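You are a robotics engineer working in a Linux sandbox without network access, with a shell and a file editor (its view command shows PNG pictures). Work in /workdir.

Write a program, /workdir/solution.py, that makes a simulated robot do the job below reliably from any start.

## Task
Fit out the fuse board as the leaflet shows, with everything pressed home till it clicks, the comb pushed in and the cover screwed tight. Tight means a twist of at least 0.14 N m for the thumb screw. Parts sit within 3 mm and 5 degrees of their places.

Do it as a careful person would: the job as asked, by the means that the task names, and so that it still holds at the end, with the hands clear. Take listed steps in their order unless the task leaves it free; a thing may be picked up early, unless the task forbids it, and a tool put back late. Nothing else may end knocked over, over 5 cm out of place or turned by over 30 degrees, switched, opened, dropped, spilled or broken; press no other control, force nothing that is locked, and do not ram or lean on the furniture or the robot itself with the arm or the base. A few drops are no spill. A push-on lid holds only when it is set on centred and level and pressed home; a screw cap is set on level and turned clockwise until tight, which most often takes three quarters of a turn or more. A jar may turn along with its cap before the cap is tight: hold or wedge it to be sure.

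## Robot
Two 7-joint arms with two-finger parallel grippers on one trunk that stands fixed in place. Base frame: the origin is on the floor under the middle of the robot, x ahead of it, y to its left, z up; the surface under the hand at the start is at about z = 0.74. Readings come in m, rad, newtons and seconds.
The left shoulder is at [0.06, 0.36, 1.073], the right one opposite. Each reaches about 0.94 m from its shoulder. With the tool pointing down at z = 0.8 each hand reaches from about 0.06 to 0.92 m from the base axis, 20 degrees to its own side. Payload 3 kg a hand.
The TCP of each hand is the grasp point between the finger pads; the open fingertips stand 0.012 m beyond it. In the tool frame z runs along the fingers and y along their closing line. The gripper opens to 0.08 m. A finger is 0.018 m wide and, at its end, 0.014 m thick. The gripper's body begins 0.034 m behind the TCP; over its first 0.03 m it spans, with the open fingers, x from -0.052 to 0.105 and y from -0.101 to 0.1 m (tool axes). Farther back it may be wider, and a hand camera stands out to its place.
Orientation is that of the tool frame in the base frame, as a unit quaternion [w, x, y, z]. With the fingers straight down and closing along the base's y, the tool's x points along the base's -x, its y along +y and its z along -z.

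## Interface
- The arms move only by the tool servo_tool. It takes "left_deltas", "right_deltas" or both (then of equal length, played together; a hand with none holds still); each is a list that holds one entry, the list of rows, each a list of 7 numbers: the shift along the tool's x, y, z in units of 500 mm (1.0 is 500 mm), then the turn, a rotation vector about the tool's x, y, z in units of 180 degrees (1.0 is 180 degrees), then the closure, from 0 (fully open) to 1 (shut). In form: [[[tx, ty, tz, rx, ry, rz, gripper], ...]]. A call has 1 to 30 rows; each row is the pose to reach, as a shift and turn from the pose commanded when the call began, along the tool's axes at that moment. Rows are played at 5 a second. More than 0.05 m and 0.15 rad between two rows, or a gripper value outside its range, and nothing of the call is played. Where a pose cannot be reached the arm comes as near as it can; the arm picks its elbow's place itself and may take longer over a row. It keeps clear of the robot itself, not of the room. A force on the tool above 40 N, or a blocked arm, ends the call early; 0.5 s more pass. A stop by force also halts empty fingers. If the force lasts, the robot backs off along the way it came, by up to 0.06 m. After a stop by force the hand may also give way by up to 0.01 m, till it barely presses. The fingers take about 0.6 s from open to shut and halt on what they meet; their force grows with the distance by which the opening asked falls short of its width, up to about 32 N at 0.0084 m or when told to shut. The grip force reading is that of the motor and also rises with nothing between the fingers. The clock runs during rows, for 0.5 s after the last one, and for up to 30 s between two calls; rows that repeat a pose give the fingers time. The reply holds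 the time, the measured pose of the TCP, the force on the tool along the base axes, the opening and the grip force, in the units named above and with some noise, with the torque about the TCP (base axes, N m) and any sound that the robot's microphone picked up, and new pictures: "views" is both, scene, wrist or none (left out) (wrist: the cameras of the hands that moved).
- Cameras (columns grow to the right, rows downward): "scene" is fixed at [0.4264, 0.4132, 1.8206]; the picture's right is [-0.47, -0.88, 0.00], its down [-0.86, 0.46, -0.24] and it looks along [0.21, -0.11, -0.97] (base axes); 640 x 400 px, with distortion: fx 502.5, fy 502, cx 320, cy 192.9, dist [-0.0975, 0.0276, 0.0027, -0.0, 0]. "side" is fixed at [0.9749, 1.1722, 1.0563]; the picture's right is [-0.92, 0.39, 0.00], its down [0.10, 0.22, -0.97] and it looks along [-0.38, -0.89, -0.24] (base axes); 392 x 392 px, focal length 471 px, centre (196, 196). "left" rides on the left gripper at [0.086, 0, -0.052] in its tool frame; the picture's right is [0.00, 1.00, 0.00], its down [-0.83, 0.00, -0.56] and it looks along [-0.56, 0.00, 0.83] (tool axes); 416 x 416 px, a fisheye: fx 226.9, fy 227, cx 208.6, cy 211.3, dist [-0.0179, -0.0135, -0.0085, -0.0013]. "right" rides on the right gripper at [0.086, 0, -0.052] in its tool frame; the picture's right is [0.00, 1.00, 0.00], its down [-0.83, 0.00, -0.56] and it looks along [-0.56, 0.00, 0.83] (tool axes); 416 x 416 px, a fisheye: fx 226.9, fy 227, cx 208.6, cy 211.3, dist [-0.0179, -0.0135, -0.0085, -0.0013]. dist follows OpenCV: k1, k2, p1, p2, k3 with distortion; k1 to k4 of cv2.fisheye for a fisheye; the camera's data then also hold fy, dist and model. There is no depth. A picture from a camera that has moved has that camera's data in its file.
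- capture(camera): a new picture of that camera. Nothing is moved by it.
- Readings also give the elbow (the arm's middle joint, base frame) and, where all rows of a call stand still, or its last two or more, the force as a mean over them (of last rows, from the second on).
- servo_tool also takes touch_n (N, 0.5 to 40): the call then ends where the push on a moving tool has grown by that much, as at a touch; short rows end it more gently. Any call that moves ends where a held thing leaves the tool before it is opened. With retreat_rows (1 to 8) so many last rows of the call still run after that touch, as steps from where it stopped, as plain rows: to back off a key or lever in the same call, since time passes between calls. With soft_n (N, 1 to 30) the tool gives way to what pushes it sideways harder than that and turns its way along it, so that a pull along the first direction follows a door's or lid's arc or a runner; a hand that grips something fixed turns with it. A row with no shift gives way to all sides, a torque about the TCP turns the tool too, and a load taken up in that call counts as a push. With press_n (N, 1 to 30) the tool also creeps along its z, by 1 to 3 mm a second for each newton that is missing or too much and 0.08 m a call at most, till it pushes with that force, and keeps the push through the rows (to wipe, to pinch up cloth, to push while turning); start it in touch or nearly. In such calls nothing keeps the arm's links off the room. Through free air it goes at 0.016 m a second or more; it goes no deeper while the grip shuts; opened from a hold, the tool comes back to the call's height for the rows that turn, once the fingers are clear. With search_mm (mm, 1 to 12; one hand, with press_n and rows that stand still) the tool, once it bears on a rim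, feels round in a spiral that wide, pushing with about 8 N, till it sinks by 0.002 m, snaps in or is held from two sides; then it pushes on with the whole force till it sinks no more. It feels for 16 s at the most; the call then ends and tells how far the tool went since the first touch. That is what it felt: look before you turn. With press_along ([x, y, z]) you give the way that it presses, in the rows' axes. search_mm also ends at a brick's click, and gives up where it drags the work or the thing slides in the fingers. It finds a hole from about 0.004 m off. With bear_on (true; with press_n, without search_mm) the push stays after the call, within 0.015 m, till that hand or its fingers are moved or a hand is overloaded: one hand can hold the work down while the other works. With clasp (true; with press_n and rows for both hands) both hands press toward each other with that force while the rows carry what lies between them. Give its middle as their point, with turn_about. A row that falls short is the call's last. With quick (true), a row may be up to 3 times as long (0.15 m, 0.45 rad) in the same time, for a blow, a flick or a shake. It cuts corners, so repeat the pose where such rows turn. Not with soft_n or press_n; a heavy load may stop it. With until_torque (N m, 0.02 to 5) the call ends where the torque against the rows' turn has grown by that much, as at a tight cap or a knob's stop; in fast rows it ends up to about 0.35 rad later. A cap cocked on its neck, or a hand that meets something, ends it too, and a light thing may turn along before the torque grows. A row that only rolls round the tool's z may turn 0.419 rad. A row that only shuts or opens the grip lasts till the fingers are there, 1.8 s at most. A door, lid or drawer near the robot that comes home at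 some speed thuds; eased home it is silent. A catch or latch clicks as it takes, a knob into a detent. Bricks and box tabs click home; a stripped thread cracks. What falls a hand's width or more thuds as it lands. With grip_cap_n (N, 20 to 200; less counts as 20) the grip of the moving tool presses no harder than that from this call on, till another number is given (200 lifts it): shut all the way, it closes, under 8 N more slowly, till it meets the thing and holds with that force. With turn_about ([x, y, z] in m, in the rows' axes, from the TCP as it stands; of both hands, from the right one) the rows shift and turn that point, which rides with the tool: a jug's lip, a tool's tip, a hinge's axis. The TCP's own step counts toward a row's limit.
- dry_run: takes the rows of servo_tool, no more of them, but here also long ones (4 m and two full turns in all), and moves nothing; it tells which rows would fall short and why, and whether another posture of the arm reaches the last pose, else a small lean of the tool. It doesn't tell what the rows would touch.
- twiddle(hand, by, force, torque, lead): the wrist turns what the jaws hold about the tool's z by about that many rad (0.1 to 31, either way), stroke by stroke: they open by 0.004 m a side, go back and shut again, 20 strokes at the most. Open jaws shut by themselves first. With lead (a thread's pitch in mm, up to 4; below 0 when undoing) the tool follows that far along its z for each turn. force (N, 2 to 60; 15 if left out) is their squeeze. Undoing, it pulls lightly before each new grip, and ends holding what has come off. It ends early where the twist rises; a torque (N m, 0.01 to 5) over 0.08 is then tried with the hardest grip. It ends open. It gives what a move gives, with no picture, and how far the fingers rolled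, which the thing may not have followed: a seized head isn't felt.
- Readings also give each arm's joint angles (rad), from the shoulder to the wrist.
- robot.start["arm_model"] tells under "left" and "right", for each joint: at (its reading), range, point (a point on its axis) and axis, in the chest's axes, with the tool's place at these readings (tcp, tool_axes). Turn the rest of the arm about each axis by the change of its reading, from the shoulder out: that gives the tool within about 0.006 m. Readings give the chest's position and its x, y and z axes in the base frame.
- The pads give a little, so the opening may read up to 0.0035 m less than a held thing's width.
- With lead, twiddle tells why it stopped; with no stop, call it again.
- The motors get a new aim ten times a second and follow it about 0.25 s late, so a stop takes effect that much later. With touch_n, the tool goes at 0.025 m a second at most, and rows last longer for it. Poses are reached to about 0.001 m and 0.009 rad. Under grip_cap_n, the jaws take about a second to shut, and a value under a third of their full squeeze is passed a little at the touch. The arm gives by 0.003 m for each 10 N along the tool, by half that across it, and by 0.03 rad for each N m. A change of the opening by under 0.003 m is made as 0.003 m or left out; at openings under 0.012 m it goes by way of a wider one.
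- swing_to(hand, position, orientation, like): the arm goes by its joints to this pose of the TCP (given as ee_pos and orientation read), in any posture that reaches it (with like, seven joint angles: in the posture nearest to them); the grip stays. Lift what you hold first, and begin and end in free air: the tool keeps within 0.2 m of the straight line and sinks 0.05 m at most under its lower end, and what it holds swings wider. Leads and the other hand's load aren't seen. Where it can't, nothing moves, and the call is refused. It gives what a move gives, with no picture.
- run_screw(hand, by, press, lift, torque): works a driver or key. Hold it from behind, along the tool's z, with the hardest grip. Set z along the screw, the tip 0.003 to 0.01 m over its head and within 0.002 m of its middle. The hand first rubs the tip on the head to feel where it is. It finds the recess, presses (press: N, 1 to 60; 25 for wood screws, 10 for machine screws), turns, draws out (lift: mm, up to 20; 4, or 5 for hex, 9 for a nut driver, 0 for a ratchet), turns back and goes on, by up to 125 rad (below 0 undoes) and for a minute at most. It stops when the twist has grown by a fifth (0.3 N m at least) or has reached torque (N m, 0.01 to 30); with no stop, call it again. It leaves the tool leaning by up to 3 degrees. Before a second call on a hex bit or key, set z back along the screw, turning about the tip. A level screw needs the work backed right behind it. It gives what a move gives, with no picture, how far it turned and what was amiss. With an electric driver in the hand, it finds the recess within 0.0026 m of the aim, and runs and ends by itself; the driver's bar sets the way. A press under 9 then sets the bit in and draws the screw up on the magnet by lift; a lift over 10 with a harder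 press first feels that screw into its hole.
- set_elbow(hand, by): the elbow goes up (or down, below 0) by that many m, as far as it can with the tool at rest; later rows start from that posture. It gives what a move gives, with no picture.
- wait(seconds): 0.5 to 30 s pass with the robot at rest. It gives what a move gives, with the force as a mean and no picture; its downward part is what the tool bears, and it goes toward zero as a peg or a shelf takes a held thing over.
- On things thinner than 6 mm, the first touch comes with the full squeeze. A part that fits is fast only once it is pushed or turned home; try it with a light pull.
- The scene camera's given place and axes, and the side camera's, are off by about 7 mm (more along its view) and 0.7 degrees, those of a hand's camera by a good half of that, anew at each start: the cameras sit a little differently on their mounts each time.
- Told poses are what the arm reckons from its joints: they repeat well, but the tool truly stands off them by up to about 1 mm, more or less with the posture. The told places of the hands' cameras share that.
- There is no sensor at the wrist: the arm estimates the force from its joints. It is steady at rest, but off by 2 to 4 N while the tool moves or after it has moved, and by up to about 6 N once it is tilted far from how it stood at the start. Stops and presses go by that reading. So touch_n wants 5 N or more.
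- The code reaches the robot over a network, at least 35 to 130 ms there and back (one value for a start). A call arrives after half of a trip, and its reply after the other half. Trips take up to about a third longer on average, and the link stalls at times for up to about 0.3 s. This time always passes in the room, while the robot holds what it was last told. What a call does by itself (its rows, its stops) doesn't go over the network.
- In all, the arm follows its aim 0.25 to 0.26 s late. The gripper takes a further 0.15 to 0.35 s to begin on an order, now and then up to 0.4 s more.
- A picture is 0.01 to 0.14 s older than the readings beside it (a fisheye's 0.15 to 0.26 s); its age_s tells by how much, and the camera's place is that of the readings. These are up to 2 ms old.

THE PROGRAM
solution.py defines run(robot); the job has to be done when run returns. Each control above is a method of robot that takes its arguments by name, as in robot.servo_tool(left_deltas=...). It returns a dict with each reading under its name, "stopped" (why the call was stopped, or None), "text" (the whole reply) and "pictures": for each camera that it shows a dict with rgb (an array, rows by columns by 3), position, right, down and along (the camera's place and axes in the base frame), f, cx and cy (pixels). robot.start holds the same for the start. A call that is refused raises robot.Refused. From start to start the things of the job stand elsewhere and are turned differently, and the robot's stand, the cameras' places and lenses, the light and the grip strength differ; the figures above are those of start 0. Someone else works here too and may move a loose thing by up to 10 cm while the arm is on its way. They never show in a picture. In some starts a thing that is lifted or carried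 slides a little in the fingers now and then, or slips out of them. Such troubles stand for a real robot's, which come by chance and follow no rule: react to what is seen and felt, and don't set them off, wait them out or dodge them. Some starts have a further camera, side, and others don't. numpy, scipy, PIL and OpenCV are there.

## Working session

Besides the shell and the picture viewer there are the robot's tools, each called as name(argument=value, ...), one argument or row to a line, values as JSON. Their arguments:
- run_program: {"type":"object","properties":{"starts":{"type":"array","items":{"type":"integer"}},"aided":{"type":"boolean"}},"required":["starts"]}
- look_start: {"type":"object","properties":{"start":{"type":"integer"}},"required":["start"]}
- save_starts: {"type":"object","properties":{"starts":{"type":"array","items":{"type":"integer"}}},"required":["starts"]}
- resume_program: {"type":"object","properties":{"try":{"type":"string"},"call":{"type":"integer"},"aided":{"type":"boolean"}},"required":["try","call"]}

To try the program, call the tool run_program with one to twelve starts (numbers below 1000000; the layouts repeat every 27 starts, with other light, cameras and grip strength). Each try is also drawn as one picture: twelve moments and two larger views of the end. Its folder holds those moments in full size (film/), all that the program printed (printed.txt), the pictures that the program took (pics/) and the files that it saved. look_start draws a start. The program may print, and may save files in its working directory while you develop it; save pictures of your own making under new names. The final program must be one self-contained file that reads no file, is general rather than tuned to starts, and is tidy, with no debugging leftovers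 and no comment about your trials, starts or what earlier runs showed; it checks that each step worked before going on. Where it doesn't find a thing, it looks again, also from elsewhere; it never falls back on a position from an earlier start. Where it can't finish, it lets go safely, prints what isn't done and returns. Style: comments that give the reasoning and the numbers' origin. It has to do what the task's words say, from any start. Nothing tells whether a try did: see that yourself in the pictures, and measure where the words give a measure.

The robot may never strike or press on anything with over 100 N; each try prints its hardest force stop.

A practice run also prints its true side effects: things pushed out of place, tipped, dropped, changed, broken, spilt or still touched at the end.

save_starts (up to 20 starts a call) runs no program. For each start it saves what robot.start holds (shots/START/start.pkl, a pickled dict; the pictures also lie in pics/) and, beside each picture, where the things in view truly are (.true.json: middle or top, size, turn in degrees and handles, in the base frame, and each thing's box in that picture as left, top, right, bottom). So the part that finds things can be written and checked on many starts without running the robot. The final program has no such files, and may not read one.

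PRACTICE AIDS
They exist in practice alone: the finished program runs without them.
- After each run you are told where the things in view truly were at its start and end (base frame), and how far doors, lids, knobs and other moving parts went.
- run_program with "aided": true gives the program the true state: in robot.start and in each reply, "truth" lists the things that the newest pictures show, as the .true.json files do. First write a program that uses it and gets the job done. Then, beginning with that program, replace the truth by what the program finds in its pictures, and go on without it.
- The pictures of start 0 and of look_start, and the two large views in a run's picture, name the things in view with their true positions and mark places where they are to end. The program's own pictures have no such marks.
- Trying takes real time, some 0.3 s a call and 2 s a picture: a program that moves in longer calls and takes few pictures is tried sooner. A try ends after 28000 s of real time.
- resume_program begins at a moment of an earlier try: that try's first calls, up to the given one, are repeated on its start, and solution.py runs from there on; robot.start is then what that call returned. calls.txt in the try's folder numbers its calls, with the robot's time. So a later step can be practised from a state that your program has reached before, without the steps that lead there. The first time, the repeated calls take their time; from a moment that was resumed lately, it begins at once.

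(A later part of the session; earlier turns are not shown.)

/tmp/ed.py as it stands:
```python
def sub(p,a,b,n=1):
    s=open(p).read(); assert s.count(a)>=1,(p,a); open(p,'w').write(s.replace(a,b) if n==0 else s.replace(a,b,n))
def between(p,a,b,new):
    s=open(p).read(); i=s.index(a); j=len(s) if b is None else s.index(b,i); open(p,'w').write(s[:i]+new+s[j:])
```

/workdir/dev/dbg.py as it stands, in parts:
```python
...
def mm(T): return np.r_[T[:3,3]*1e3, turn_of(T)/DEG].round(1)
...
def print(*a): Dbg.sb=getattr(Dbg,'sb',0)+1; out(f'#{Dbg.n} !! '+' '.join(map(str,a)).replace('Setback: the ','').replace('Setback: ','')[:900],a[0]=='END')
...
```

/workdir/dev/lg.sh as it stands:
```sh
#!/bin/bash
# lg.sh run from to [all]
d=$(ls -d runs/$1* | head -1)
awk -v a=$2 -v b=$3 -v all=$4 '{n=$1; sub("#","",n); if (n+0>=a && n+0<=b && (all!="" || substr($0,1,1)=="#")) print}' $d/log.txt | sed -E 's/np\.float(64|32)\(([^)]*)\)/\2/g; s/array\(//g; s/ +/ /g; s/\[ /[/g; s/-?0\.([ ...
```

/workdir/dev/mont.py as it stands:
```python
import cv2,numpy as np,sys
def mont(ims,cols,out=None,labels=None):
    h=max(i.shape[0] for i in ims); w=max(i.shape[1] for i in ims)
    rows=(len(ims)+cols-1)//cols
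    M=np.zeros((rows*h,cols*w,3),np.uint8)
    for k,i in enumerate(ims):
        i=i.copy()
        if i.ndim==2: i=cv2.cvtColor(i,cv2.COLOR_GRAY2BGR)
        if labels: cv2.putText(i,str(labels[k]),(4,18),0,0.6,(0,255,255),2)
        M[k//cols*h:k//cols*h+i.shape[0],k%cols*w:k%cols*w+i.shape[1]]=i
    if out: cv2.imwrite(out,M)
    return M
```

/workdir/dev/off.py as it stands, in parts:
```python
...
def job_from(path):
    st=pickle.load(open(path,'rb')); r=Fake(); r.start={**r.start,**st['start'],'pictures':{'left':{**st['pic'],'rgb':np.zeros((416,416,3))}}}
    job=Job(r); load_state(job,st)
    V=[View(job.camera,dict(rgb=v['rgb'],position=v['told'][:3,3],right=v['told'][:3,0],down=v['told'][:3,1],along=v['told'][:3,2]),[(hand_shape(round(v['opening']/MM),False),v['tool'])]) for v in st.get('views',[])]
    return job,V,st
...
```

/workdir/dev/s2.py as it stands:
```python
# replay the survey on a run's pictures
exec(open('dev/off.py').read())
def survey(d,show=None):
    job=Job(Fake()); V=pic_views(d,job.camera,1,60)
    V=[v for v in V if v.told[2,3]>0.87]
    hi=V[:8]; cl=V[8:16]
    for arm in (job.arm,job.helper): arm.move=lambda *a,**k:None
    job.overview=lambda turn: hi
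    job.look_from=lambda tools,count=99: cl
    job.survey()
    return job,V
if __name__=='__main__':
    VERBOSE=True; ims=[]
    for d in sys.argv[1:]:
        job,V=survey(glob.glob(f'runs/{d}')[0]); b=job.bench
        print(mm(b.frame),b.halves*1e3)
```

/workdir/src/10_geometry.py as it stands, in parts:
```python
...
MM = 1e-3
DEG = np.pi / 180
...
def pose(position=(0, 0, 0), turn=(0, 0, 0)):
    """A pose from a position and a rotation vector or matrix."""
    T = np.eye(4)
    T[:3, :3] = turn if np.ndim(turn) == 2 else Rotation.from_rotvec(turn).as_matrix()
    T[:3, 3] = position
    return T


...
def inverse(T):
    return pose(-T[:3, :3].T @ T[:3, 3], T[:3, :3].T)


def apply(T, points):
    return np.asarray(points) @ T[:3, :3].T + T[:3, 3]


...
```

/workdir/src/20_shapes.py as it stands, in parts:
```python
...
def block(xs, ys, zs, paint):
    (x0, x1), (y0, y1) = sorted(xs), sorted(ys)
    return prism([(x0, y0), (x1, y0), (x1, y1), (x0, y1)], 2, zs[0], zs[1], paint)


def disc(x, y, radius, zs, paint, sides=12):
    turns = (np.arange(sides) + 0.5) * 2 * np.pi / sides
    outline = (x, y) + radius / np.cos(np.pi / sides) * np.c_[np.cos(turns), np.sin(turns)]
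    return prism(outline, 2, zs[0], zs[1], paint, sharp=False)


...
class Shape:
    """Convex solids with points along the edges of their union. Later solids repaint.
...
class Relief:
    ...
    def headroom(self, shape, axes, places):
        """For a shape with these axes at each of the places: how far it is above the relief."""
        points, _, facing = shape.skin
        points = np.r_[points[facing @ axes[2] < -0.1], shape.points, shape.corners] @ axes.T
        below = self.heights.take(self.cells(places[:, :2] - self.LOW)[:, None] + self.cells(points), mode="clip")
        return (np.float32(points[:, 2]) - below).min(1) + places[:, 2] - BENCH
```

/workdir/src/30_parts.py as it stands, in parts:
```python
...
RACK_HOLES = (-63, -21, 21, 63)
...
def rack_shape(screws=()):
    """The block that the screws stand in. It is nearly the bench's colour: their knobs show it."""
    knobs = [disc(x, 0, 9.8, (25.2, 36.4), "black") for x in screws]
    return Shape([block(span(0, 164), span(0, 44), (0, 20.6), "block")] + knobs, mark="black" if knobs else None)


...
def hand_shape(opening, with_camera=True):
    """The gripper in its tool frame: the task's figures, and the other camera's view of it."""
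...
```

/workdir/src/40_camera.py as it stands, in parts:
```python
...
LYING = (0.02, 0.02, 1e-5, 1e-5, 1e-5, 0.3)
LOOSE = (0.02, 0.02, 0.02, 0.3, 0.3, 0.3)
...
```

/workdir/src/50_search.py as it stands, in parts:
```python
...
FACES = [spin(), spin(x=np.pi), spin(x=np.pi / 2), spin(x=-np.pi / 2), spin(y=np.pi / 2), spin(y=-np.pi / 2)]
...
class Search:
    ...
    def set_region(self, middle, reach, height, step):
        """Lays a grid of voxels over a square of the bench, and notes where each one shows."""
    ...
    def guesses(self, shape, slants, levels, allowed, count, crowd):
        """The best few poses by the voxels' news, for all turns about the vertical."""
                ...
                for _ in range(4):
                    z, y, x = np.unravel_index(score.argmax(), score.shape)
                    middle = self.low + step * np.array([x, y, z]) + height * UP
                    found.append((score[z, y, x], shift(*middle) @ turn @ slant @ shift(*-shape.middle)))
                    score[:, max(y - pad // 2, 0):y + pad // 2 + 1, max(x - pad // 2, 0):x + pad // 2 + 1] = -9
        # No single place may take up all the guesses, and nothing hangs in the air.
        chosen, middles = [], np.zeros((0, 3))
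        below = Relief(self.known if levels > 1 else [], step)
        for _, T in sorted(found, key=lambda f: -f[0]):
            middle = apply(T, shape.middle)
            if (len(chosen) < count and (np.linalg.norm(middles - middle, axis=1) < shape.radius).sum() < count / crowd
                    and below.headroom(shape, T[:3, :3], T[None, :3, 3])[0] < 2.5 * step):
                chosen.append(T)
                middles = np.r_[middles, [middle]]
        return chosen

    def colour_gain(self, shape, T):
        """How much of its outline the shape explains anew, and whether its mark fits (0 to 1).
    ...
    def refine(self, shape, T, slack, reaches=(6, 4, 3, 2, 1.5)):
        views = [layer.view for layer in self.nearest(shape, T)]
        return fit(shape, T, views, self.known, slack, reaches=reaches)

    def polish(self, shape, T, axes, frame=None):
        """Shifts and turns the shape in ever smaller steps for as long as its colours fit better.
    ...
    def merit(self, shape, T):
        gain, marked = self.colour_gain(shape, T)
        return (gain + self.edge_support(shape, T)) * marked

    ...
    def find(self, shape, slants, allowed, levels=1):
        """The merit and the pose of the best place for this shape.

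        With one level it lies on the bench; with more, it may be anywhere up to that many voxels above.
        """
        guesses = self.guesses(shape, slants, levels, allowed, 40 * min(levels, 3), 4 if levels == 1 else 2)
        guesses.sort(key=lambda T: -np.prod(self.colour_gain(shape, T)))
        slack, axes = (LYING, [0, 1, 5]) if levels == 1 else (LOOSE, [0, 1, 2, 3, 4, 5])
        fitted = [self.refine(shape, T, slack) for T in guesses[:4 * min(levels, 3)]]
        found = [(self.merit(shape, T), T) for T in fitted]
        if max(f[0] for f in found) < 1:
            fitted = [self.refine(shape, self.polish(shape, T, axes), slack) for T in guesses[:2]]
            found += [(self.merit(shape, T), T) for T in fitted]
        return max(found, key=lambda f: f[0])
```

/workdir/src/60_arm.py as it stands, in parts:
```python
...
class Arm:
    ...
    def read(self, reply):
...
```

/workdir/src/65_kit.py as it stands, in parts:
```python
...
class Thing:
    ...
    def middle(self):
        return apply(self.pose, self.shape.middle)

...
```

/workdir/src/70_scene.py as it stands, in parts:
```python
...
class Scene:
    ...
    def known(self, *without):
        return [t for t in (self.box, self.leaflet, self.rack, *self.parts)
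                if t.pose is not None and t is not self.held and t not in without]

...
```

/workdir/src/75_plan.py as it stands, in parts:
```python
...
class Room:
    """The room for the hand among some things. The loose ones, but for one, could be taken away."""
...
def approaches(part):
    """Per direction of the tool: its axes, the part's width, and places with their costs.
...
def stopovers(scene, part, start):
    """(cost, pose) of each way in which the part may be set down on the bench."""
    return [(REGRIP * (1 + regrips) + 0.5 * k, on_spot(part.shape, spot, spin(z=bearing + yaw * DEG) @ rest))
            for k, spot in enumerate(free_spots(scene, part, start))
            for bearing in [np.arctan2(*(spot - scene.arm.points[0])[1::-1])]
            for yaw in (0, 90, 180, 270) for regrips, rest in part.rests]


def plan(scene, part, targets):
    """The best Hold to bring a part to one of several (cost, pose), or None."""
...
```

View /workdir/shots/6/pics/000_scene.png

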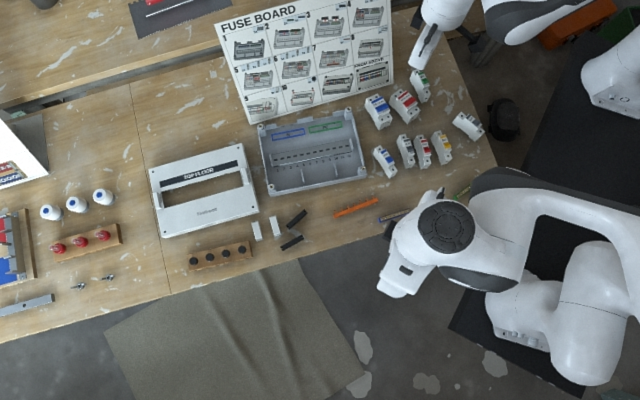

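```bash
cd /workdir && export OMP_NUM_THREADS=1 OPENBLAS_NUM_THREADS=1; ls runs | tr '\n' ' '; cat > /tmp/r6.py <<'E'
exec(open('dev/s2.py').read().split("if __name__")[0])
class Done(Exception): pass
def fs(self,search):
    search.set_region(self.box.middle(), 0.52, 0.085, 4 * MM)
    sh=rack_shape(RACK_HOLES)
    kn=Shape([disc(x, 0, 9.8, (25.2, 36.4), "black") for x in RACK_HOLES]+[block((-1,1),(-1,1),(0,1),'block')])
    for name,s in (('rack',sh),('knobs',kn)):
        G=search.guesses(s,FACES[:1],1,self.on_bench,40,4)
        G.sort(key=lambda T: -np.prod(search.colour_gain(s, T)))
        R=[];P=[]
        for T in G:
            if all(np.linalg.norm(T[:2,3]-p)>0.05 for p in P):
                P.append(T[:2,3]); T=search.refine(s,T,LYING); R.append((round(search.merit(s,T),2),round(search.colour_gain(s,T)[0],2),mm(T)[[0,1,5]].round().tolist()))
        R.sort(key=lambda r:-r[0]); print(' ',name,R[:3])
    raise Done
Scene.find_standing=fs
for d in sys.argv[1:]:
    print(d)
    try: survey(d)
    except Done: pass
E
(python /tmp/r6.py runs/023_start6 runs/023_start14 runs/023_start19 runs/023_start21 > /tmp/o1 &  python /tmp/r6.py runs/023_start5 runs/023_start9 runs/022_start3 > /tmp/o2; wait; cat /tmp/o1 /tmp/o2) | sed -E 's/np\.float(64|32)\(([^)]*)\)/\2/g'
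```

```text
003_start3 004_start0 005_start0 006_start0 007_start0 008_start0 009_start0 010_start0 010_start1 010_start2 010_start3 010_start4 010_start5 011_start0 011_start1 011_start3 011_start5 011_start6 011_start7 012_start0 013_start0 013_start1 013_start11 013_start13 013_start16 013_start17 013_start2 013_start21 013_start3 013_start4 013_start5 013_start8 014_start2 015_start2 016_start2 017_start2 018_start2 019_start2 020_start2 021_start2 022_start3 022_start5 023_start14 023_start19 023_start21 023_start5 023_start6 023_start9 runs/023_start6
  rack [(0.56, 0.14, [776.0, 614.0, 42.0]), (0.28, 0.19, [192.0, 93.0, -79.0]), (0.14, -0.0, [757.0, -207.0, 44.0])]
  knobs [(0.79, 0.05, [776.0, 614.0, 42.0]), (0.47, 0.29, [744.0, -213.0, 40.0]), (0.45, 0.26, [192.0, 92.0, 99.0])]
runs/023_start14
  rack [(0.74, 0.25, [810.0, 621.0, 36.0]), (0.26, 0.17, [185.0, 103.0, 90.0]), (-0.0, -0.12, [929.0, 411.0, -104.0])]
  knobs [(0.78, 0.07, [810.0, 621.0, 36.0]), (0.44, 0.06, [930.0, 430.0, -127.0]), (0.32, 0.18, [190.0, 96.0, -91.0])]
runs/023_start19
  rack [(0.66, 0.23, [846.0, 625.0, -138.0]), (0.27, 0.18, [190.0, 88.0, -80.0]), (0.1, -0.03, [780.0, -183.0, -135.0])]
  knobs [(0.8, 0.06, [846.0, 624.0, 42.0]), (0.47, 0.25, [220.0, 142.0, 47.0]), (0.47, 0.27, [733.0, -217.0, 37.0])]
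runs/023_start21
  rack [(0.62, 0.22, [799.0, 644.0, 36.0]), (0.19, -0.01, [811.0, -152.0, 44.0]), (0.13, -0.03, [740.0, -222.0, 45.0])]
  knobs [(0.83, 0.15, [799.0, 644.0, 35.0]), (0.46, 0.15, [824.0, -139.0, 45.0]), (0.45, 0.24, [712.0, -226.0, 44.0])]
runs/023_start5
  rack [(0.83, 0.29, [815.0, 630.0, -154.0]), (0.26, 0.17, [192.0, 94.0, -77.0]), (0.16, -0.03, [809.0, -158.0, -136.0])]
  knobs [(0.88, 0.12, [815.0, 630.0, 26.0]), (0.58, 0.4, [725.0, -231.0, -144.0]), (0.45, 0.26, [782.0, -180.0, -139.0])]
runs/023_start9
  rack [(0.8, 0.39, [812.0, 590.0, 22.0]), (0.11, 0.06, [873.0, 372.0, -149.0]), (0.11, -0.02, [765.0, -177.0, 43.0])]
  knobs [(0.89, 0.17, [812.0, 590.0, -157.0]), (0.68, 0.51, [714.0, -233.0, -144.0]), (0.52, 0.23, [918.0, 411.0, 45.0])]
runs/022_start3
  rack [(0.64, 0.34, [828.0, 624.0, 60.0]), (0.08, -0.02, [734.0, -220.0, -140.0]), (0.02, 0.02, [1068.0, 727.0, 44.0])]
  knobs [(0.7, 0.1, [827.0, 623.0, 60.0]), (0.52, 0.28, [735.0, -217.0, 38.0]), (0.28, 0.1, [263.0, 188.0, -135.0])]
```

```bash
cd /workdir && export OMP_NUM_THREADS=1 OPENBLAS_NUM_THREADS=1; python - <<'E'
exec(open('/tmp/ed.py').read())
p='src/50_search.py'
sub(p,'''        for _, T in sorted(found, key=lambda f: -f[0]):
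            middle = apply(T, shape.middle)
            if (len(chosen) < count and (np.linalg.norm(middles - middle, axis=1) < shape.radius).sum() < count / crowd
''','''        for score, T in sorted(found, key=lambda f: -f[0]):
            middle = apply(T, shape.middle)
            neighbours = (np.linalg.norm(middles - middle, axis=1) < shape.radius).sum()
            if (len(chosen) < count and score > -4 and neighbours < count / crowd
''')
between(p,'''        slack, axes = (LYING, [0, 1, 5]) if levels == 1''',None,'''        slack, axes = (LYING, [0, 1, 5]) if levels == 1 else (LOOSE, [0, 1, 2, 3, 4, 5])

        def judge(poses):
            fitted = [self.refine(shape, T, slack) for T in poses]
            return [(self.merit(shape, T), T) for T in fitted if allowed(apply(T, shape.middle))]

        count = 4 * min(levels, 3)
        found = [(-1, pose())] + judge(guesses[:count])
        if max(f[0] for f in found) < 1:
            # In doubt, the first guesses get a better fit, and the best one of each other place its chance.
            middles = np.array([apply(T, shape.middle) for T in guesses])
            elsewhere = [T for k, T in enumerate(guesses)
                         if k >= count and np.linalg.norm(middles[:k] - middles[k], axis=1).min() > shape.radius]
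            found += judge([self.polish(shape, T, axes) for T in guesses[:2]] + elsewhere[:4])
        return max(found, key=lambda f: f[0])
''')
E
python dev/s2.py 023_start6 | cut -c1-140 | head -4
cat > /tmp/v.py <<'E'
exec(open('dev/off.py').read())
ims=[]
for f in sys.argv[1:]:
    job,V,st=job_from(f)
    for v in V[:4]: ims.append(cv2.resize(v.rgb[::-1,::-1,::-1].astype(np.uint8),(340,340)))
im=np.vstack([np.hstack(ims[i:i+4]) for i in range(0,len(ims),4)]); cv2.imwrite('/tmp/a.png',im)
E
python /tmp/v.py runs/023_start21/review_0243.pkl runs/023_start21/review_0271.pkl; W=230 dev/lg.sh 023_start21 225 285
```

```text
#0 survey merits=[1.17, 1.45]
#0 measure box merit=1.41 edges=0.59 moved=[ 0.1  0.1  0.  -0.   0.  -0. ]
#0 found rack merit=0.56 at=[775.7 614.  740.   -0.    0.   41.8]
#0 found cover merit=1.51 at=[ 902.5  487.1  740.    -0.     0.  -135.6]
#227 HOME blue breaker 6 
#227 STATE 8 real=418.73
#227 plan grey breaker 7 hold=(0.7, [3.5, 0 , 62.4, 180 , 0 , 0 ]), 59, None)
#229 measure grey breaker 7 m1.18 e0.71 [-1.4 0.7 0 0 0 -0.1]
#231 measure grey breaker 7 m1.09 e0.61 [0.2 -0.3 0 0 0 -0.1]
#233 gripped opening=44.7 width=44.85 off=[0.3 -0.3 -0.5 0 -0.1 -0.2]
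#236 !! part has slipped out of the fingers
#243 review box m1.17
#243 review comb m1.31
#243 review blanking plug 11 m1.08
#243 seek grey breaker 7 found=[(0.57, [674.5, 228.7, 781.0, -64.3, -76.5, 76.5]), (1.02, [652.5, 176.4, 764.6, -62.1, -63.6, -61.7]), (1.28, [651.7, 176.6, 763.9, -61.0, -58.4, -63.1]), (1.28, [651.6, 176.6, 763.9, -61.1, -58.0, 
#243 plan grey breaker 7 hold=(0.7, [3.5, 0 , 62.4, 180 , 0 , 0 ]), 59, None)
#245 measure grey breaker 7 m0.98 e0.69 [-0.1 1. 0 0 0 0.4]
#247 measure grey breaker 7 m0.91 e0.65 [0 -0.1 0 0 0 0 ]
#249 gripped opening=44.7 width=44.85 off=[0.2 -0.2 0.2 0 -0.1 0.2]
#252 hold grey breaker 7 m1.09 e0.62 drift=0.72 [1. 0 -0.2 0 -0.3 0.4]
#252 measure box m1.19 e0.64 [-0.9 -0.6 0 0 0 0 ]
#253 !! grey breaker 7 did not go in
#256 hold grey breaker 7 m1.19 e0.62 drift=0.79 [0.7 0 0.1 0 -0.3 0.4]
#256 measure box m1.23 e0.64 [0.5 0.7 0 0 0 0 ]
#258 hold grey breaker 7 m1.11 e0.7 drift=0.3 [0.5 0 -0.3 0.1 -0.4 0.3]
#258 measure box m1.11 e0.58 [0.3 0 0 0 0 0 ]
#260 lowered proud=0.66 entry=[0 0 1.5 0 0 0 ] at=[-0.2 0.8 0.8 -0.2 0.1 0.1]
#261 pressed clicked=True
#264 HOME grey breaker 7 
#264 STATE 9 real=493.14
#264 plan grey breaker 8 hold=None
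#264 !! grey breaker 8 cannot be gripped where it seems to be
#271 review box m1.17
#271 review comb m1.28
#271 review blanking plug 11 m1.08
#271 seek grey breaker 8 found=[(0.55, [661.9, 218.9, 781.0, 63.1, -78.1, -78.1]), (0.57, [662.9, 216.2, 776.2, -16.0, -83.7, 6.7]), (1.35, [622.0, 201.7, 796.0, -133.8, -49.7, -58.3]), (1.35, [622.0, 201.7, 796.0, -133.8, -49.7, 
#271 plan grey breaker 8 hold=None
#271 !! grey breaker 8 cannot be gripped where it seems to be
#278 review box m1.14
#278 review comb m1.38
#278 review blanking plug 11 m1.16
#278 seek grey breaker 8 found=[(0.55, [659.7, 219.2, 781.0, -76.1, -57.4, 57.4]), (0.6, [659.5, 218.4, 767.1, -12.3, -71.6, 19.8]), (1.36, [621.5, 201.1, 796.2, -133.9, -49.4, -58.5]), (1.35, [621.5, 201.1, 796.2, -133.9, -49.4, 
#278 plan grey breaker 8 hold=None
#278 !! grey breaker 8 cannot be gripped where it seems to be
#285 review box m1.12
#285 review comb m1.32
#285 review blanking plug 11 m1.09
#285 seek grey breaker 8 found=[(0.59, [660.9, 243.3, 781.0, 75.2, -59.1, -59.1]), (0.61, [660.7, 218.7, 793.4, 3.4, -120.3, -3.6]), (1.41, [621.5, 201.0, 796.5, -134.0, -49.2, -58.5]), (1.41, [621.5, 201.0, 796.5, -134.0, -49.2, 
#285 plan grey breaker 8 hold=None
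#285 !! grey breaker 8 cannot be gripped where it seems to beTraceback (most recent call last):
  File "/tmp/v.py", line 6, in <module>
    im=np.vstack([np.hstack(ims[i:i+4]) for i in range(0,len(ims),4)]); cv2.imwrite('/tmp/a.png',im)
    return _nx.concatenate(arrs, 0, dtype=dtype, casting=casting)
           ~~~~~~~~~~~~~~~^^^^^^^^^^^^^^^^^^^^^^^^^^^^^^^^^^^^^^^
ValueError: all the input array dimensions except for the concatenation axis must match exactly, but along dimension 1, the array at index 0 has size 1360 and the array at index 1 has size 680
```

View /tmp/a.png

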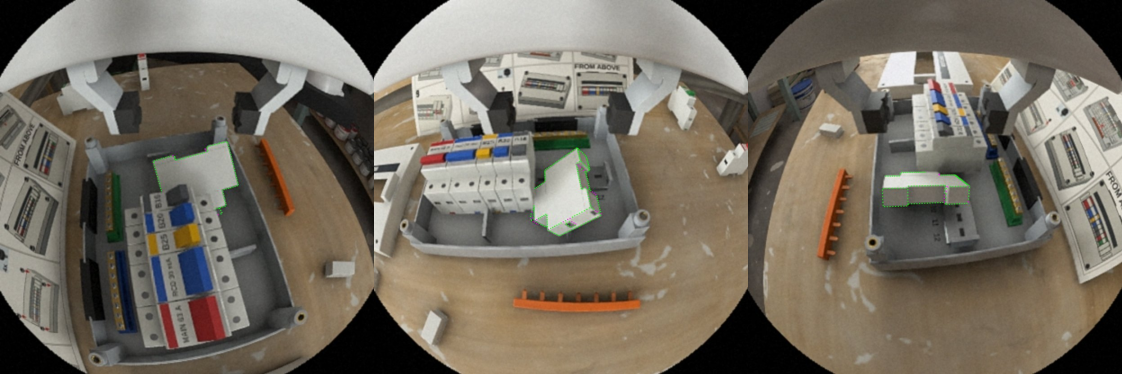

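```bash
cd /workdir && export OMP_NUM_THREADS=1 OPENBLAS_NUM_THREADS=1; cat > /tmp/q.py <<'E'
exec(open('dev/off.py').read())
for f,k,v in (('review_0243',8,[651.6, 176.6, 763.9, -61.1, -58.0, -63.1]),('review_0271',9,[622.0, 201.7, 796.0, -133.8, -49.7, -58.3])):
    job,V,st=job_from(f'runs/023_start21/{f}.pkl')
    p=job.parts[k]; p.pose=pose(np.array(v[:3])*MM,np.array(v[3:])*DEG)
    T=inverse(job.box.pose)@p.pose
    print(p.name,'in box',mm(T),'middle',apply(T,p.shape.middle)*1e3,'\n',T[:3,:3].round(2).tolist())
    t0=time.time(); h=plan(job,p,stopovers(job,p,p.middle()))
    print(h and (h.cost,mm(h.grasp),h.width,h.opening,h.blocker),time.time()-t0)
    ways=list(approaches(p)); print(len(ways))
    here=Room(job.known(),p)
    R=here.levels[1][0]
    for axes,w,pts,c in ways:
        A=p.pose[:3,:3]@axes
        hr=R.headroom(hand_shape(round(w/MM+5)),A,apply(p.pose,pts))
        print(round(w*1e3),'lean',round(np.arccos(-A[2,2])/DEG),'n',len(pts),'best headroom',round(hr.max()*1e3,1),end=' | ')
    print()
E
python /tmp/q.py
```

```text
grey breaker 7 in box [ 72.1   2.8  23.9  30.2 -76.4  49.7] middle [ 49.  -26.1  31.1] 
 [[0.0, -0.79, -0.61], [0.24, 0.59, -0.77], [0.97, -0.14, 0.19]]
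None 2.032658100128174
66
45 lean 8 n 222 best headroom -32.7 | 45 lean 13 n 225 best headroom -26.4 | 45 lean 13 n 222 best headroom -34.5 | 45 lean 22 n 223 best headroom -23.4 | 45 lean 22 n 226 best headroom -37.3 | 45 lean 33 n 222 best headroom -14.2 | 45 lean 33 n 228 best headroom -36.1 | 45 lean 46 n 224 best headroom -32.3 | 45 lean 46 n 223 best headroom -40.4 | 45 lean 58 n 227 best headroom -40.6 | 45 lean 58 n 225 best headroom -41.0 | 45 lean 8 n 222 best headroom -32.7 | 45 lean 13 n 222 best headroom -34.0 | 45 lean 13 n 225 best headroom -26.4 | 45 lean 22 n 226 best headroom -37.2 | 45 lean 22 n 223 best headroom -23.4 | 45 lean 33 n 228 best headroom -37.0 | 45 lean 33 n 222 best headroom -14.2 | 45 lean 46 n 223 best headroom -39.5 | 45 lean 46 n 224 best headroom -14.1 | 45 lean 58 n 225 best headroom -41.0 | 45 lean 58 n 227 best headroom -12.4 | 49 lean 11 n 221 best headroom -6.2 | 49 lean 15 n 224 best headroom -7.5 | 49 lean 15 n 220 best headroom -7.3 | 49 lean 23 n 221 best headroom -12.7 | 49 lean 23 n 221 best headroom -9.3 | 49 lean 34 n 220 best headroom -36.1 | 49 lean 34 n 224 best headroom -9.4 | 49 lean 46 n 220 best headroom -66.9 | 49 lean 46 n 223 best headroom -13.3 | 49 lean 59 n 224 best headroom -90.6 | 49 lean 59 n 221 best headroom -25.5 | 49 lean 11 n 221 best headroom -6.2 | 49 lean 15 n 220 best headroom -7.2 | 49 lean 15 n 224 best headroom -7.5 | 49 lean 23 n 221 best headroom -9.3 | 49 lean 23 n 221 best headroom -8.5 | 49 lean 34 n 224 best headroom -9.4 | 49 lean 34 n 220 best headroom -12.8 | 49 lean 46 n 223 best headroom -9.9 | 49 lean 46 n 220 best headroom -17.8 | 49 lean 59 n 221 best headroom -22.7 | 49 lean 59 n 224 best headroom -23.1 | 49 lean 11 n 221 best headroom -8.8 | 49 lean 15 n 224 best headroom -8.0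 | 49 lean 15 n 220 best headroom -10.5 | 49 lean 23 n 221 best headroom -12.3 | 49 lean 23 n 221 best headroom -11.4 | 49 lean 34 n 220 best headroom -22.2 | 49 lean 34 n 224 best headroom -11.9 | 49 lean 46 n 220 best headroom -34.5 | 49 lean 46 n 223 best headroom -14.4 | 49 lean 59 n 224 best headroom -62.4 | 49 lean 59 n 221 best headroom -29.1 | 49 lean 11 n 221 best headroom -8.8 | 49 lean 15 n 220 best headroom -10.5 | 49 lean 15 n 224 best headroom -8.1 | 49 lean 23 n 221 best headroom -15.3 | 49 lean 23 n 221 best headroom -12.6 | 49 lean 34 n 224 best headroom -39.4 | 49 lean 34 n 220 best headroom -22.5 | 49 lean 46 n 223 best headroom -52.7 | 49 lean 46 n 220 best headroom -32.4 | 49 lean 59 n 221 best headroom -73.6 | 49 lean 59 n 224 best headroom -42.4 | 
grey breaker 8 in box [  75.4  -35.1   56.    -3.6 -129.2    9.9] middle [ 46.3 -39.   32.3] 
 [[-0.64, -0.01, -0.77], [0.1, 0.99, -0.1], [0.76, -0.15, -0.63]]
None 0.8147811889648438
22
45 lean 8 n 227 best headroom -19.0 | 45 lean 13 n 226 best headroom -17.9 | 45 lean 13 n 228 best headroom -24.1 | 45 lean 22 n 224 best headroom -20.2 | 45 lean 22 n 223 best headroom -32.1 | 45 lean 33 n 225 best headroom -18.7 | 45 lean 33 n 222 best headroom -41.0 | 45 lean 46 n 223 best headroom -31.0 | 45 lean 46 n 223 best headroom -51.0 | 45 lean 58 n 222 best headroom -62.7 | 45 lean 58 n 221 best headroom -60.9 | 45 lean 8 n 227 best headroom -19.0 | 45 lean 13 n 228 best headroom -24.2 | 45 lean 13 n 226 best headroom -17.9 | 45 lean 22 n 223 best headroom -34.5 | 45 lean 22 n 224 best headroom -20.2 | 45 lean 33 n 222 best headroom -47.4 | 45 lean 33 n 225 best headroom -18.7 | 45 lean 46 n 223 best headroom -66.0 | 45 lean 46 n 223 best headroom -19.1 | 45 lean 58 n 221 best headroom -88.4 | 45 lean 58 n 222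 best headroom -24.7 | 
```

```bash
cd /workdir && for f in runs/02[0-3]*/log.txt; do grep -n -B4 "slipped out of" $f | grep -v "^--" | sed -E 's/ +/ /g' | cut -c1-190 | sed "s#^#$(basename $(dirname $f)|cut -c10-) #"; done | head -70; grep -l "left the tool" runs/*/printed.txt runs/*/log.txt 2>/dev/null | tr '\n' ' '
```

```text
3 116- 100 servo l t209 p[401. 86.1 801.7] f[ 1.2 -0.5 0.7] o44.7 
3 117-#100 gripped opening=44.7 width=44.85 off=[-0.1 0.3 -0.6 0.2 -0.2 0.3]
3 118- 101 servo l t210 p[401.1 86.7 871.4] f[ 1.5 0.5 -0.6] o22.4 ['row 4 : the held thing left the tool; the commanded pose is now the measured one']
3 119- 102 servo l t211 p[401. 86.6 871.3] f[ 1.4 0.3 -0.5] o0.0 
3 120:#102 !! part has slipped out of the fingers
3 141- 117 servo l t246 p[398.4 89.7 801.9] f[ 1.4 -1.7 1.4] o44.7 
3 142-#117 gripped opening=44.7 width=44.85 off=[ 0.2 -0.2 -0.4 -0. 0.1 0.1]
3 143- 118 servo l t248 p[398.2 88.5 884.9] f[ 0.9 -1.3 -1.1] o31.4 ['row 5 : the held thing left the tool; the commanded pose is now the measured one']
3 144- 119 servo l t248 p[398.4 88.8 884.5] f[ 0.8 -1.1 -1.2] o0.0 
3 145:#119 !! part has slipped out of the fingers
21 208-#149 gripped opening=44.7 width=44.85 off=[-0. 0. 0.1 -0.2 0.2 -0.1]
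21 209- 150 servo l t307 p[511.4 22.9 897.3] f[ 0.1 -0.7 -1.1] o44.7 
21 210- 151 servo l t310 p[726.9 242.1 898.2] f[ 1.5 -0.7 -1. ] o0.0 ['row 9 : the held thing left the tool; the commanded pose is now the measured one']
21 211- 152 servo l t311 p[726.9 241.9 898.3] f[ 1.6 -1.3 -1.1] o0.0 
21 212:#152 !! part has slipped out of the fingers
21 328-#233 gripped opening=44.7 width=44.85 off=[ 0.3 -0.3 -0.5 0. -0.1 -0.2]
21 329- 234 servo l t450 p[360.2 60.4 897.8] f[ 0.1 -0.3 -2. ] o44.7 
21 330- 235 servo l t453 p[689.7 215.4 898. ] f[-0.1 -0.3 -0.5] o5.1 ['heard: thud', 'row 11 : the held thing left the tool; the commanded pose is now the measured one']
21 331- 236 servo l t454 p[689.2 215.8 897.8] f[ 0.4 -0.1 0.5] o0.0 
21 332:#236 !! part has slipped out of the fingers
9 134- 105 servo l t231 p[628.9 416.6 756.2] f[-0.3 1.8 0.6] o11.2 
9 135-#105 gripped opening=11.2 width=12.0 off=[-0.8 -0. 0.2 0.1 0.1 -0.2]
9 136- 106 servo l t233 p[628.6 415.7 851.1] f[-0.2 1.4 0.8] o0.0 ['row 6 : the held thing left the tool; the commanded pose is now the measured one']
9 137- 107 servo l t234 p[628.7 415.6 851. ] f[-0.3 1.3 1. ] o0.0 
9 138:#107 !! part has slipped out of the fingers
9 172- 132 servo l t281 p[628.6 415.7 753.6] f[-0.6 3.5 2.7] o23.1 
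9 173-#132 gripped opening=23.1 width=22.5 off=[-0. 0.2 0.1 0. -0. -0.4]
9 174- 133 servo l t282 p[629.2 415.5 832. ] f[-0.2 2.3 2.2] o0.0 ['row 5 : the held thing left the tool; the commanded pose is now the measured one']
9 175- 134 servo l t283 p[629.2 415.6 832. ] f[0.5 1.5 0.7] o0.0 
9 176:#134 !! part has slipped out of the fingers
runs/008_start0/printed.txt runs/009_start0/printed.txt runs/010_start0/printed.txt runs/010_start1/printed.txt runs/010_start3/printed.txt runs/010_start4/printed.txt runs/011_start0/printed.txt runs/011_start3/printed.txt runs/011_start7/printed.txt runs/022_start3/log.txt runs/023_start21/log.txt runs/023_start9/log.txt 
```

```bash
cd /workdir && grep -h " hold " runs/02[0-3]*/log.txt | grep drift | sed -E 's/^#[0-9]+ hold //; s/ [0-9]+ merit/ merit/' | awk '{n=""; for(i=1;i<=NF;i++){ if($i ~ /^merit/) break; n=$i}; for(i=1;i<=NF;i++) if($i ~ /^drift/){split($i,a,"="); d[n]=d[n]" "sprintf("%.1f",a[2])}} END{for(k in d) print k, d[k]}' | cut -c1-420; W=200 dev/lg.sh 023_start9 36 104 | grep -v "measure box" | head -50
```

```text
switch  1.4 1.2 0.7 0.6 1.2 1.0 0.5 0.7 1.8 0.9 0.8 0.8 0.8 0.4 2.1 2.3
comb  1.5 1.0 0.6 0.8 2.8 1.9
plate  0.5 1.5 1.5 1.5 1.5 0.3 1.0 2.9 2.9 3.0 1.2 0.8 1.8 1.2 0.6 1.0 0.8 0.4 0.6 1.1
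breaker  1.9 1.0 0.5 1.1 1.5 0.8 0.7 2.0 1.1 1.9 1.6 0.5 0.6 2.3 1.7 7.5 0.5 0.5 0.7 0.8 1.4 0.7 0.8 0.3 1.2 1.0 1.4 1.3 1.0 0.8 0.9 1.0 0.8 0.9 0.5 0.6 1.4 1.5 0.8 1.1 0.8 0.7 1.0 1.4 0.8 1.0 0.7 1.4
screw  1.2 1.3 1.8 2.0 2.9 1.2 1.5 0.5 0.9 0.9 0.7 1.1 0.6 0.9 1.1 0.9 0.8 1.9 2.2 1.6 1.2 0.6
plug  0.4 0.8 0.6 1.5 2.1 1.3 2.4 1.0 1.0 0.9 0.7 0.8 0.7 0.4 0.7 0.6 0.9 0.8 2.5 1.1 2.4 1.2 0.5 0.8 0.8 1.1 1.1
cover  1.6 0.8 1.3 0.6 5.4 0.8 0.5 1.3
bar  1.7 1.2 1.9 1.1 0.8 0.7 0.8 1.1 1.3 1.5 1.6 1.7 1.7 0.8 0.4 1.2 0.7 1.2 1.6 1.3 1.5 1.3 1.8 1.5 1.3 3.0 2.3 3.3 2.0 3.3 3.0 1.0 1.2 1.3 1.6 2.1 1.9 1.0 1.2 1.4 1.3 1.4 1.7 1.0 1.2 0.8 1.1 2.0
#36 found rack m0.81 at=[811.8 590.7 740 0 0 -157.3]
#36 found cover m1.49 at=[905.3 456.2 740 0 0 -135.2]
#36 found main switch m1.08 at=[557.2 -21.6 740 0 0 -148.3]
#36 found residual current switch m1.45 at=[598.4 51.8 740 0 0 -140.2]
#36 found yellow breaker 5 m1.17 at=[409.8 73.5 740 0 0 -142.2]
#36 found blue breaker 6 m1.42 at=[531.1 180.3 740 0 0 -136.6]
#36 found red breaker 9 m1.25 at=[493.8 58.4 740 0 0 -138.2]
#36 found green breaker 10 m1.27 at=[516.5 -68.4 740 0 0 -134.2]
#36 found comb m1.29 at=[553.9 329.6 740 0 0 -123.6]
#36 found neutral bar m1.0 at=[423.8 310.7 740 0 0 40.5]
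#36 found earth bar m1.03 at=[355.7 168.7 740 0 0 -149.9]
#36 found left entry plate m1.65 at=[698.8 408.7 740 0 0 -139.1]
#36 found right entry plate m1.22 at=[537.7 391.3 740 0 0 44.2]
#36 found grey breaker 7 m1.46 at=[332.3 36.6 740 0 0 -117.9]
#36 found grey breaker 8 m1.14 at=[479.9 137.6 740 0 0 -132.1]
#36 found blanking plug 11 m1.32 at=[673.5 463.1 740 0 0 65. ]
#36 found blanking plug 12 m1.22 at=[729.2 494.2 740 0 0 34.9]
#36 plan neutral bar hold=(2.6, [0, 0, 16., 180, 0, 0]), 26, None)
#38 measure neutral bar m1.27 e0.74 [0.8 0.3 0 0 0 0.2]
#40 measure neutral bar m1.36 e0.78 [-0.4 -0.1 0 0 0 0 ]
#42 gripped opening=11.2 width=12.0 off=[0.2 0.4 0 0 0.4 -0.1]
#46 hold neutral bar m1.32 e0.71 drift=3.27 [0.6 -0.5 -2.3 0.2 -0.5 -0.1]
#46 !! neutral bar has slid in the fingers
#49 hold neutral bar m1.79 e0.87 drift=1.99 [-0.1 0.6 0.8 0.4 0.7 0.2]
#50 set down neutral bar at=[628.9 417. 742.3 0 0.1 95.4]
#52 plan neutral bar hold=(2.6, [0, 0, 16., 180, 0, 0]), 26, None)
#54 measure neutral bar m1.27 e0.74 [-0.4 -0.4 0 0 0 -0.3]
#56 measure neutral bar m1.36 e0.79 [-0.3 -0.2 0 0 0 0.1]
#58 gripped opening=11.2 width=12.0 off=[0.3 0.1 0.1 0.1 -0.6 0.1]
#62 hold neutral bar m1.33 e0.73 drift=3.32 [0.2 -0.7 -1.8 0.1 -0.3 0 ]
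#62 !! neutral bar has slid in the fingers
#65 hold neutral bar m1.72 e0.83 drift=3.03 [0.6 0.4 1.5 0.2 1.4 0 ]
#65 !! neutral bar has slid in the fingers
#68 hold neutral bar m1.3 e0.7 drift=0.98 [-0.5 -0.2 -0.3 0 -1.3 0.1]
#70 hold neutral bar m1.06 e0.57 drift=1.18 [0.4 -0.3 -1. 0 -0.3 0.1]
#72 lowered proud=2.78 entry=[0 -0.1 2.6 11. 0 0 ] at=[0.5 0 4.1 11.3 -0.2 -0.1]
#73 hold neutral bar m1.0 e0.55 drift=1.26 [0 -0.2 -0.6 -0.4 0.9 0.1]
#74 felt proud=-0.08 at=[3. -1.2 1.2 10.5 0.1 -1.6]
#75 !! neutral bar did not go in
#78 hold neutral bar m1.2 e0.62 drift=1.65 [-0.8 -0.5 -0.1 -0.7 -1.3 0 ]
#80 hold neutral bar m1.06 e0.55 drift=2.15 [0.5 -0.5 -1.9 -0.5 -1.6 0.1]
#82 lowered proud=2.77 entry=[0 -0.1 2.6 11. 0 0 ] at=[-0.3 -0.3 4.1 10.7 0.3 0 ]
#83 hold neutral bar m0.91 e0.5 drift=1.88 [-0.1 -0.2 -1.3 -0.6 -1.3 0.1]
#84 felt proud=0.2 at=[2. 3.1 1.4 10 0.3 0.4]
#85 !! neutral bar did not go in
#89 hold neutral bar m1.67 e0.83 drift=0.99 [0.3 -0.2 -1.1 -0.6 -1.3 0.2]
#91 hold neutral bar m1.62 e0.82 drift=1.17 [-0.1 0.1 -0.7 -0.6 -1.4 0.3]
#93 hold neutral bar m1.49 e0.69 drift=1.37 [-1. -0.1 0 -0.7 -0.9 0 ]
#93 seek box found=[(1.23, [715.7, 234.8, 740.0, -0.0, 0.0, -138.2])]
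#93 review left entry plate m1.58
```

```bash
cd /workdir && grep -h -E "drift=(7\.[45]|5\.[34])" -B1 -A6 runs/02[0-3]*/log.txt | sed -E 's/ +/ /g' | cut -c1-170; grep -l -E "drift=(7\.[45]|5\.[34])" runs/02*/log.txt
```

```text
 67 servo l t135 p[434.5 -33.3 896.9] f[ 0. -0.5 -2.1] o44.4 
#68 hold red breaker 9 merit=1.23 edges=0.62 drift=7.47 moved=[ 0.1 0.2 6.6 0.2 -0.4 0.2]
#68 !! red breaker 9 has slid in the fingers
 69 servo l t137 p[434.6 -33.3 905. ] f[ 0.4 -1. -1.2] o44.4 
 70 servo l t138 p[434.1 -32.9 903.7] f[ 0.5 0.2 -2.6] o44.4 
#71 hold red breaker 9 merit=1.33 edges=0.65 drift=0.5 moved=[ 0.6 -0.1 -0.2 0.1 0. 0.2]
 72 servo l t143 touch_n=6 p[435.2 -33.6 808.8] f[ 1. -0.9 -0.4] o44.4 ['row 4 : TOUCH;']
#72 set down red breaker 9 at=[435.1 -33.8 739.8 0.1 0.1 -46.2]
--
 298 servo l t518 p[593.1 186.2 883.3] f[ 0.9 -2.3 -4.4] o12.0 
#299 hold cover merit=1.03 edges=0.56 drift=5.39 moved=[ 0.2 -0.1 1.8 1.9 1.2 0.4]
#299 !! cover has slid in the fingers
 300 servo l t520 p[593. 186.3 895.5] f[-0.6 -1.1 -4.7] o12.0 
 301 servo l t521 p[592. 186.2 887.8] f[ 0.6 0.7 -2.5] o12.0 
#302 hold cover merit=1.3 edges=0.69 drift=0.8 moved=[ 0.5 0.4 -0.7 0.7 -1.1 -0.2]
 303 servo l t523 touch_n=8 p[592.7 186.4 858.2] f[ 0.6 -1.1 -1.7] o12.0 
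#304 hold cover merit=1.27 edges=0.66 drift=0.53 moved=[-0.1 -0.2 0. 0.1 -0.3 -0. ]
runs/023_start21/log.txt
runs/023_start6/log.txt
```

```bash
cd /workdir && W=150 dev/lg.sh 023_start9 71 76 all;  W=150 dev/lg.sh 023_start21 259 264 all; grep -n "plug" runs/023_start19/log.txt | grep -E "plan|HOME" | cut -c1-120
```

```text
 71 servo l t142 touch_n=8 p[801.8 224.4 766.9] f[-0.8 1.6 1.5] o11.2 
 72 servo l t143 touch_n=6 p[800.5 224.3 764.9] f[-1.9 2.8 4.8] o11.2 ['row 2 : TOUCH;']
#72 lowered proud=2.78 entry=[0 -0.1 2.6 11. 0 0 ] at=[0.5 0 4.1 11.3 -0.2 -0.1]
#73 hold neutral bar m1.0 e0.55 drift=1.26 [0 -0.2 -0.6 -0.4 0.9 0.1]
 74 servo l t160 press_n=8 search_mm=2.5 p[798. 223.3 762. ] f[-1.2 2.3 9.1] o11.2 ['the left tool went since the first touch: [-0.0034, -0.001, -0.00
#74 felt proud=-0.08 at=[3. -1.2 1.2 10.5 0.1 -1.6]
 75 servo l t163 press_n=2 p[797.2 224.3 764.7] f[-0.4 1.3 3.6] o11.2 
#75 !! neutral bar did not go in
 76 servo l t164 p[797.2 225.1 851.3] f[-1.8 3.5 -0.1] o11.2 
 259 servo l t508 touch_n=8 p[691.7 219.9 817. ] f[0.5 0.8 0.2] o44.7 
 260 servo l t509 touch_n=6 p[692.5 219.5 810.5] f[0.6 -0.3 -0.5] o44.7 ['row 2 : TOUCH;']
#260 lowered proud=0.66 entry=[0 0 1.5 0 0 0 ] at=[-0.2 0.8 0.8 -0.2 0.1 0.1]
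 261 servo l t511 press_n=30 p[692.8 220 809.1] f[-3.3 0.5 23.6] o44.7 ['heard: snap']
#261 pressed clicked=True
 262 servo l t513 press_n=2 p[690.7 220.1 809.1] f[3.4 -1.4 4. ] o44.7 
 263 servo l t515 p[690.7 220.3 808.2] f[1. -0.8 0.8] o50.7 
 264 servo l t516 p[690.8 220.7 847.5] f[0.4 -1.2 -0.3] o50.7 
#264 HOME grey breaker 7 
#264 STATE 9 real=493.14
#264 plan grey breaker 8 hold=None
#264 !! grey breaker 8 cannot be gripped where it seems to be
473:#336 plan blanking plug 11 hold=(1.4, array([ -3. ,   0. ,  20.5,   0. , 180. ,   0. ]), 58, None)
493:#350 plan blanking plug 11 hold=(1.4, array([   3. ,    0. ,   20.5,   -0. , -180. ,   -0. ]), 58, None)
533:#381 plan blanking plug 11 hold=(1.4, array([ -3.5,   0. ,  20.5, 180. ,   0. ,  -0.2]), 58, None)
557:#399 HOME blanking plug 11 
559:#399 plan blanking plug 12 hold=(1.4, array([   3. ,    0. ,   20.5,   -0. , -180. ,   -0. ]), 58, None)
581:#416 plan blanking plug 12 hold=(1.4, array([ -3. ,   0. ,  20.5,   0. , 180. ,   0. ]), 58, None)
601:#431 plan blanking plug 12 hold=(3.4, array([   3. ,    0. ,   20.5,   -0. , -180. ,   -0. ]), 58, None)
625:#449 HOME blanking plug 12 
```

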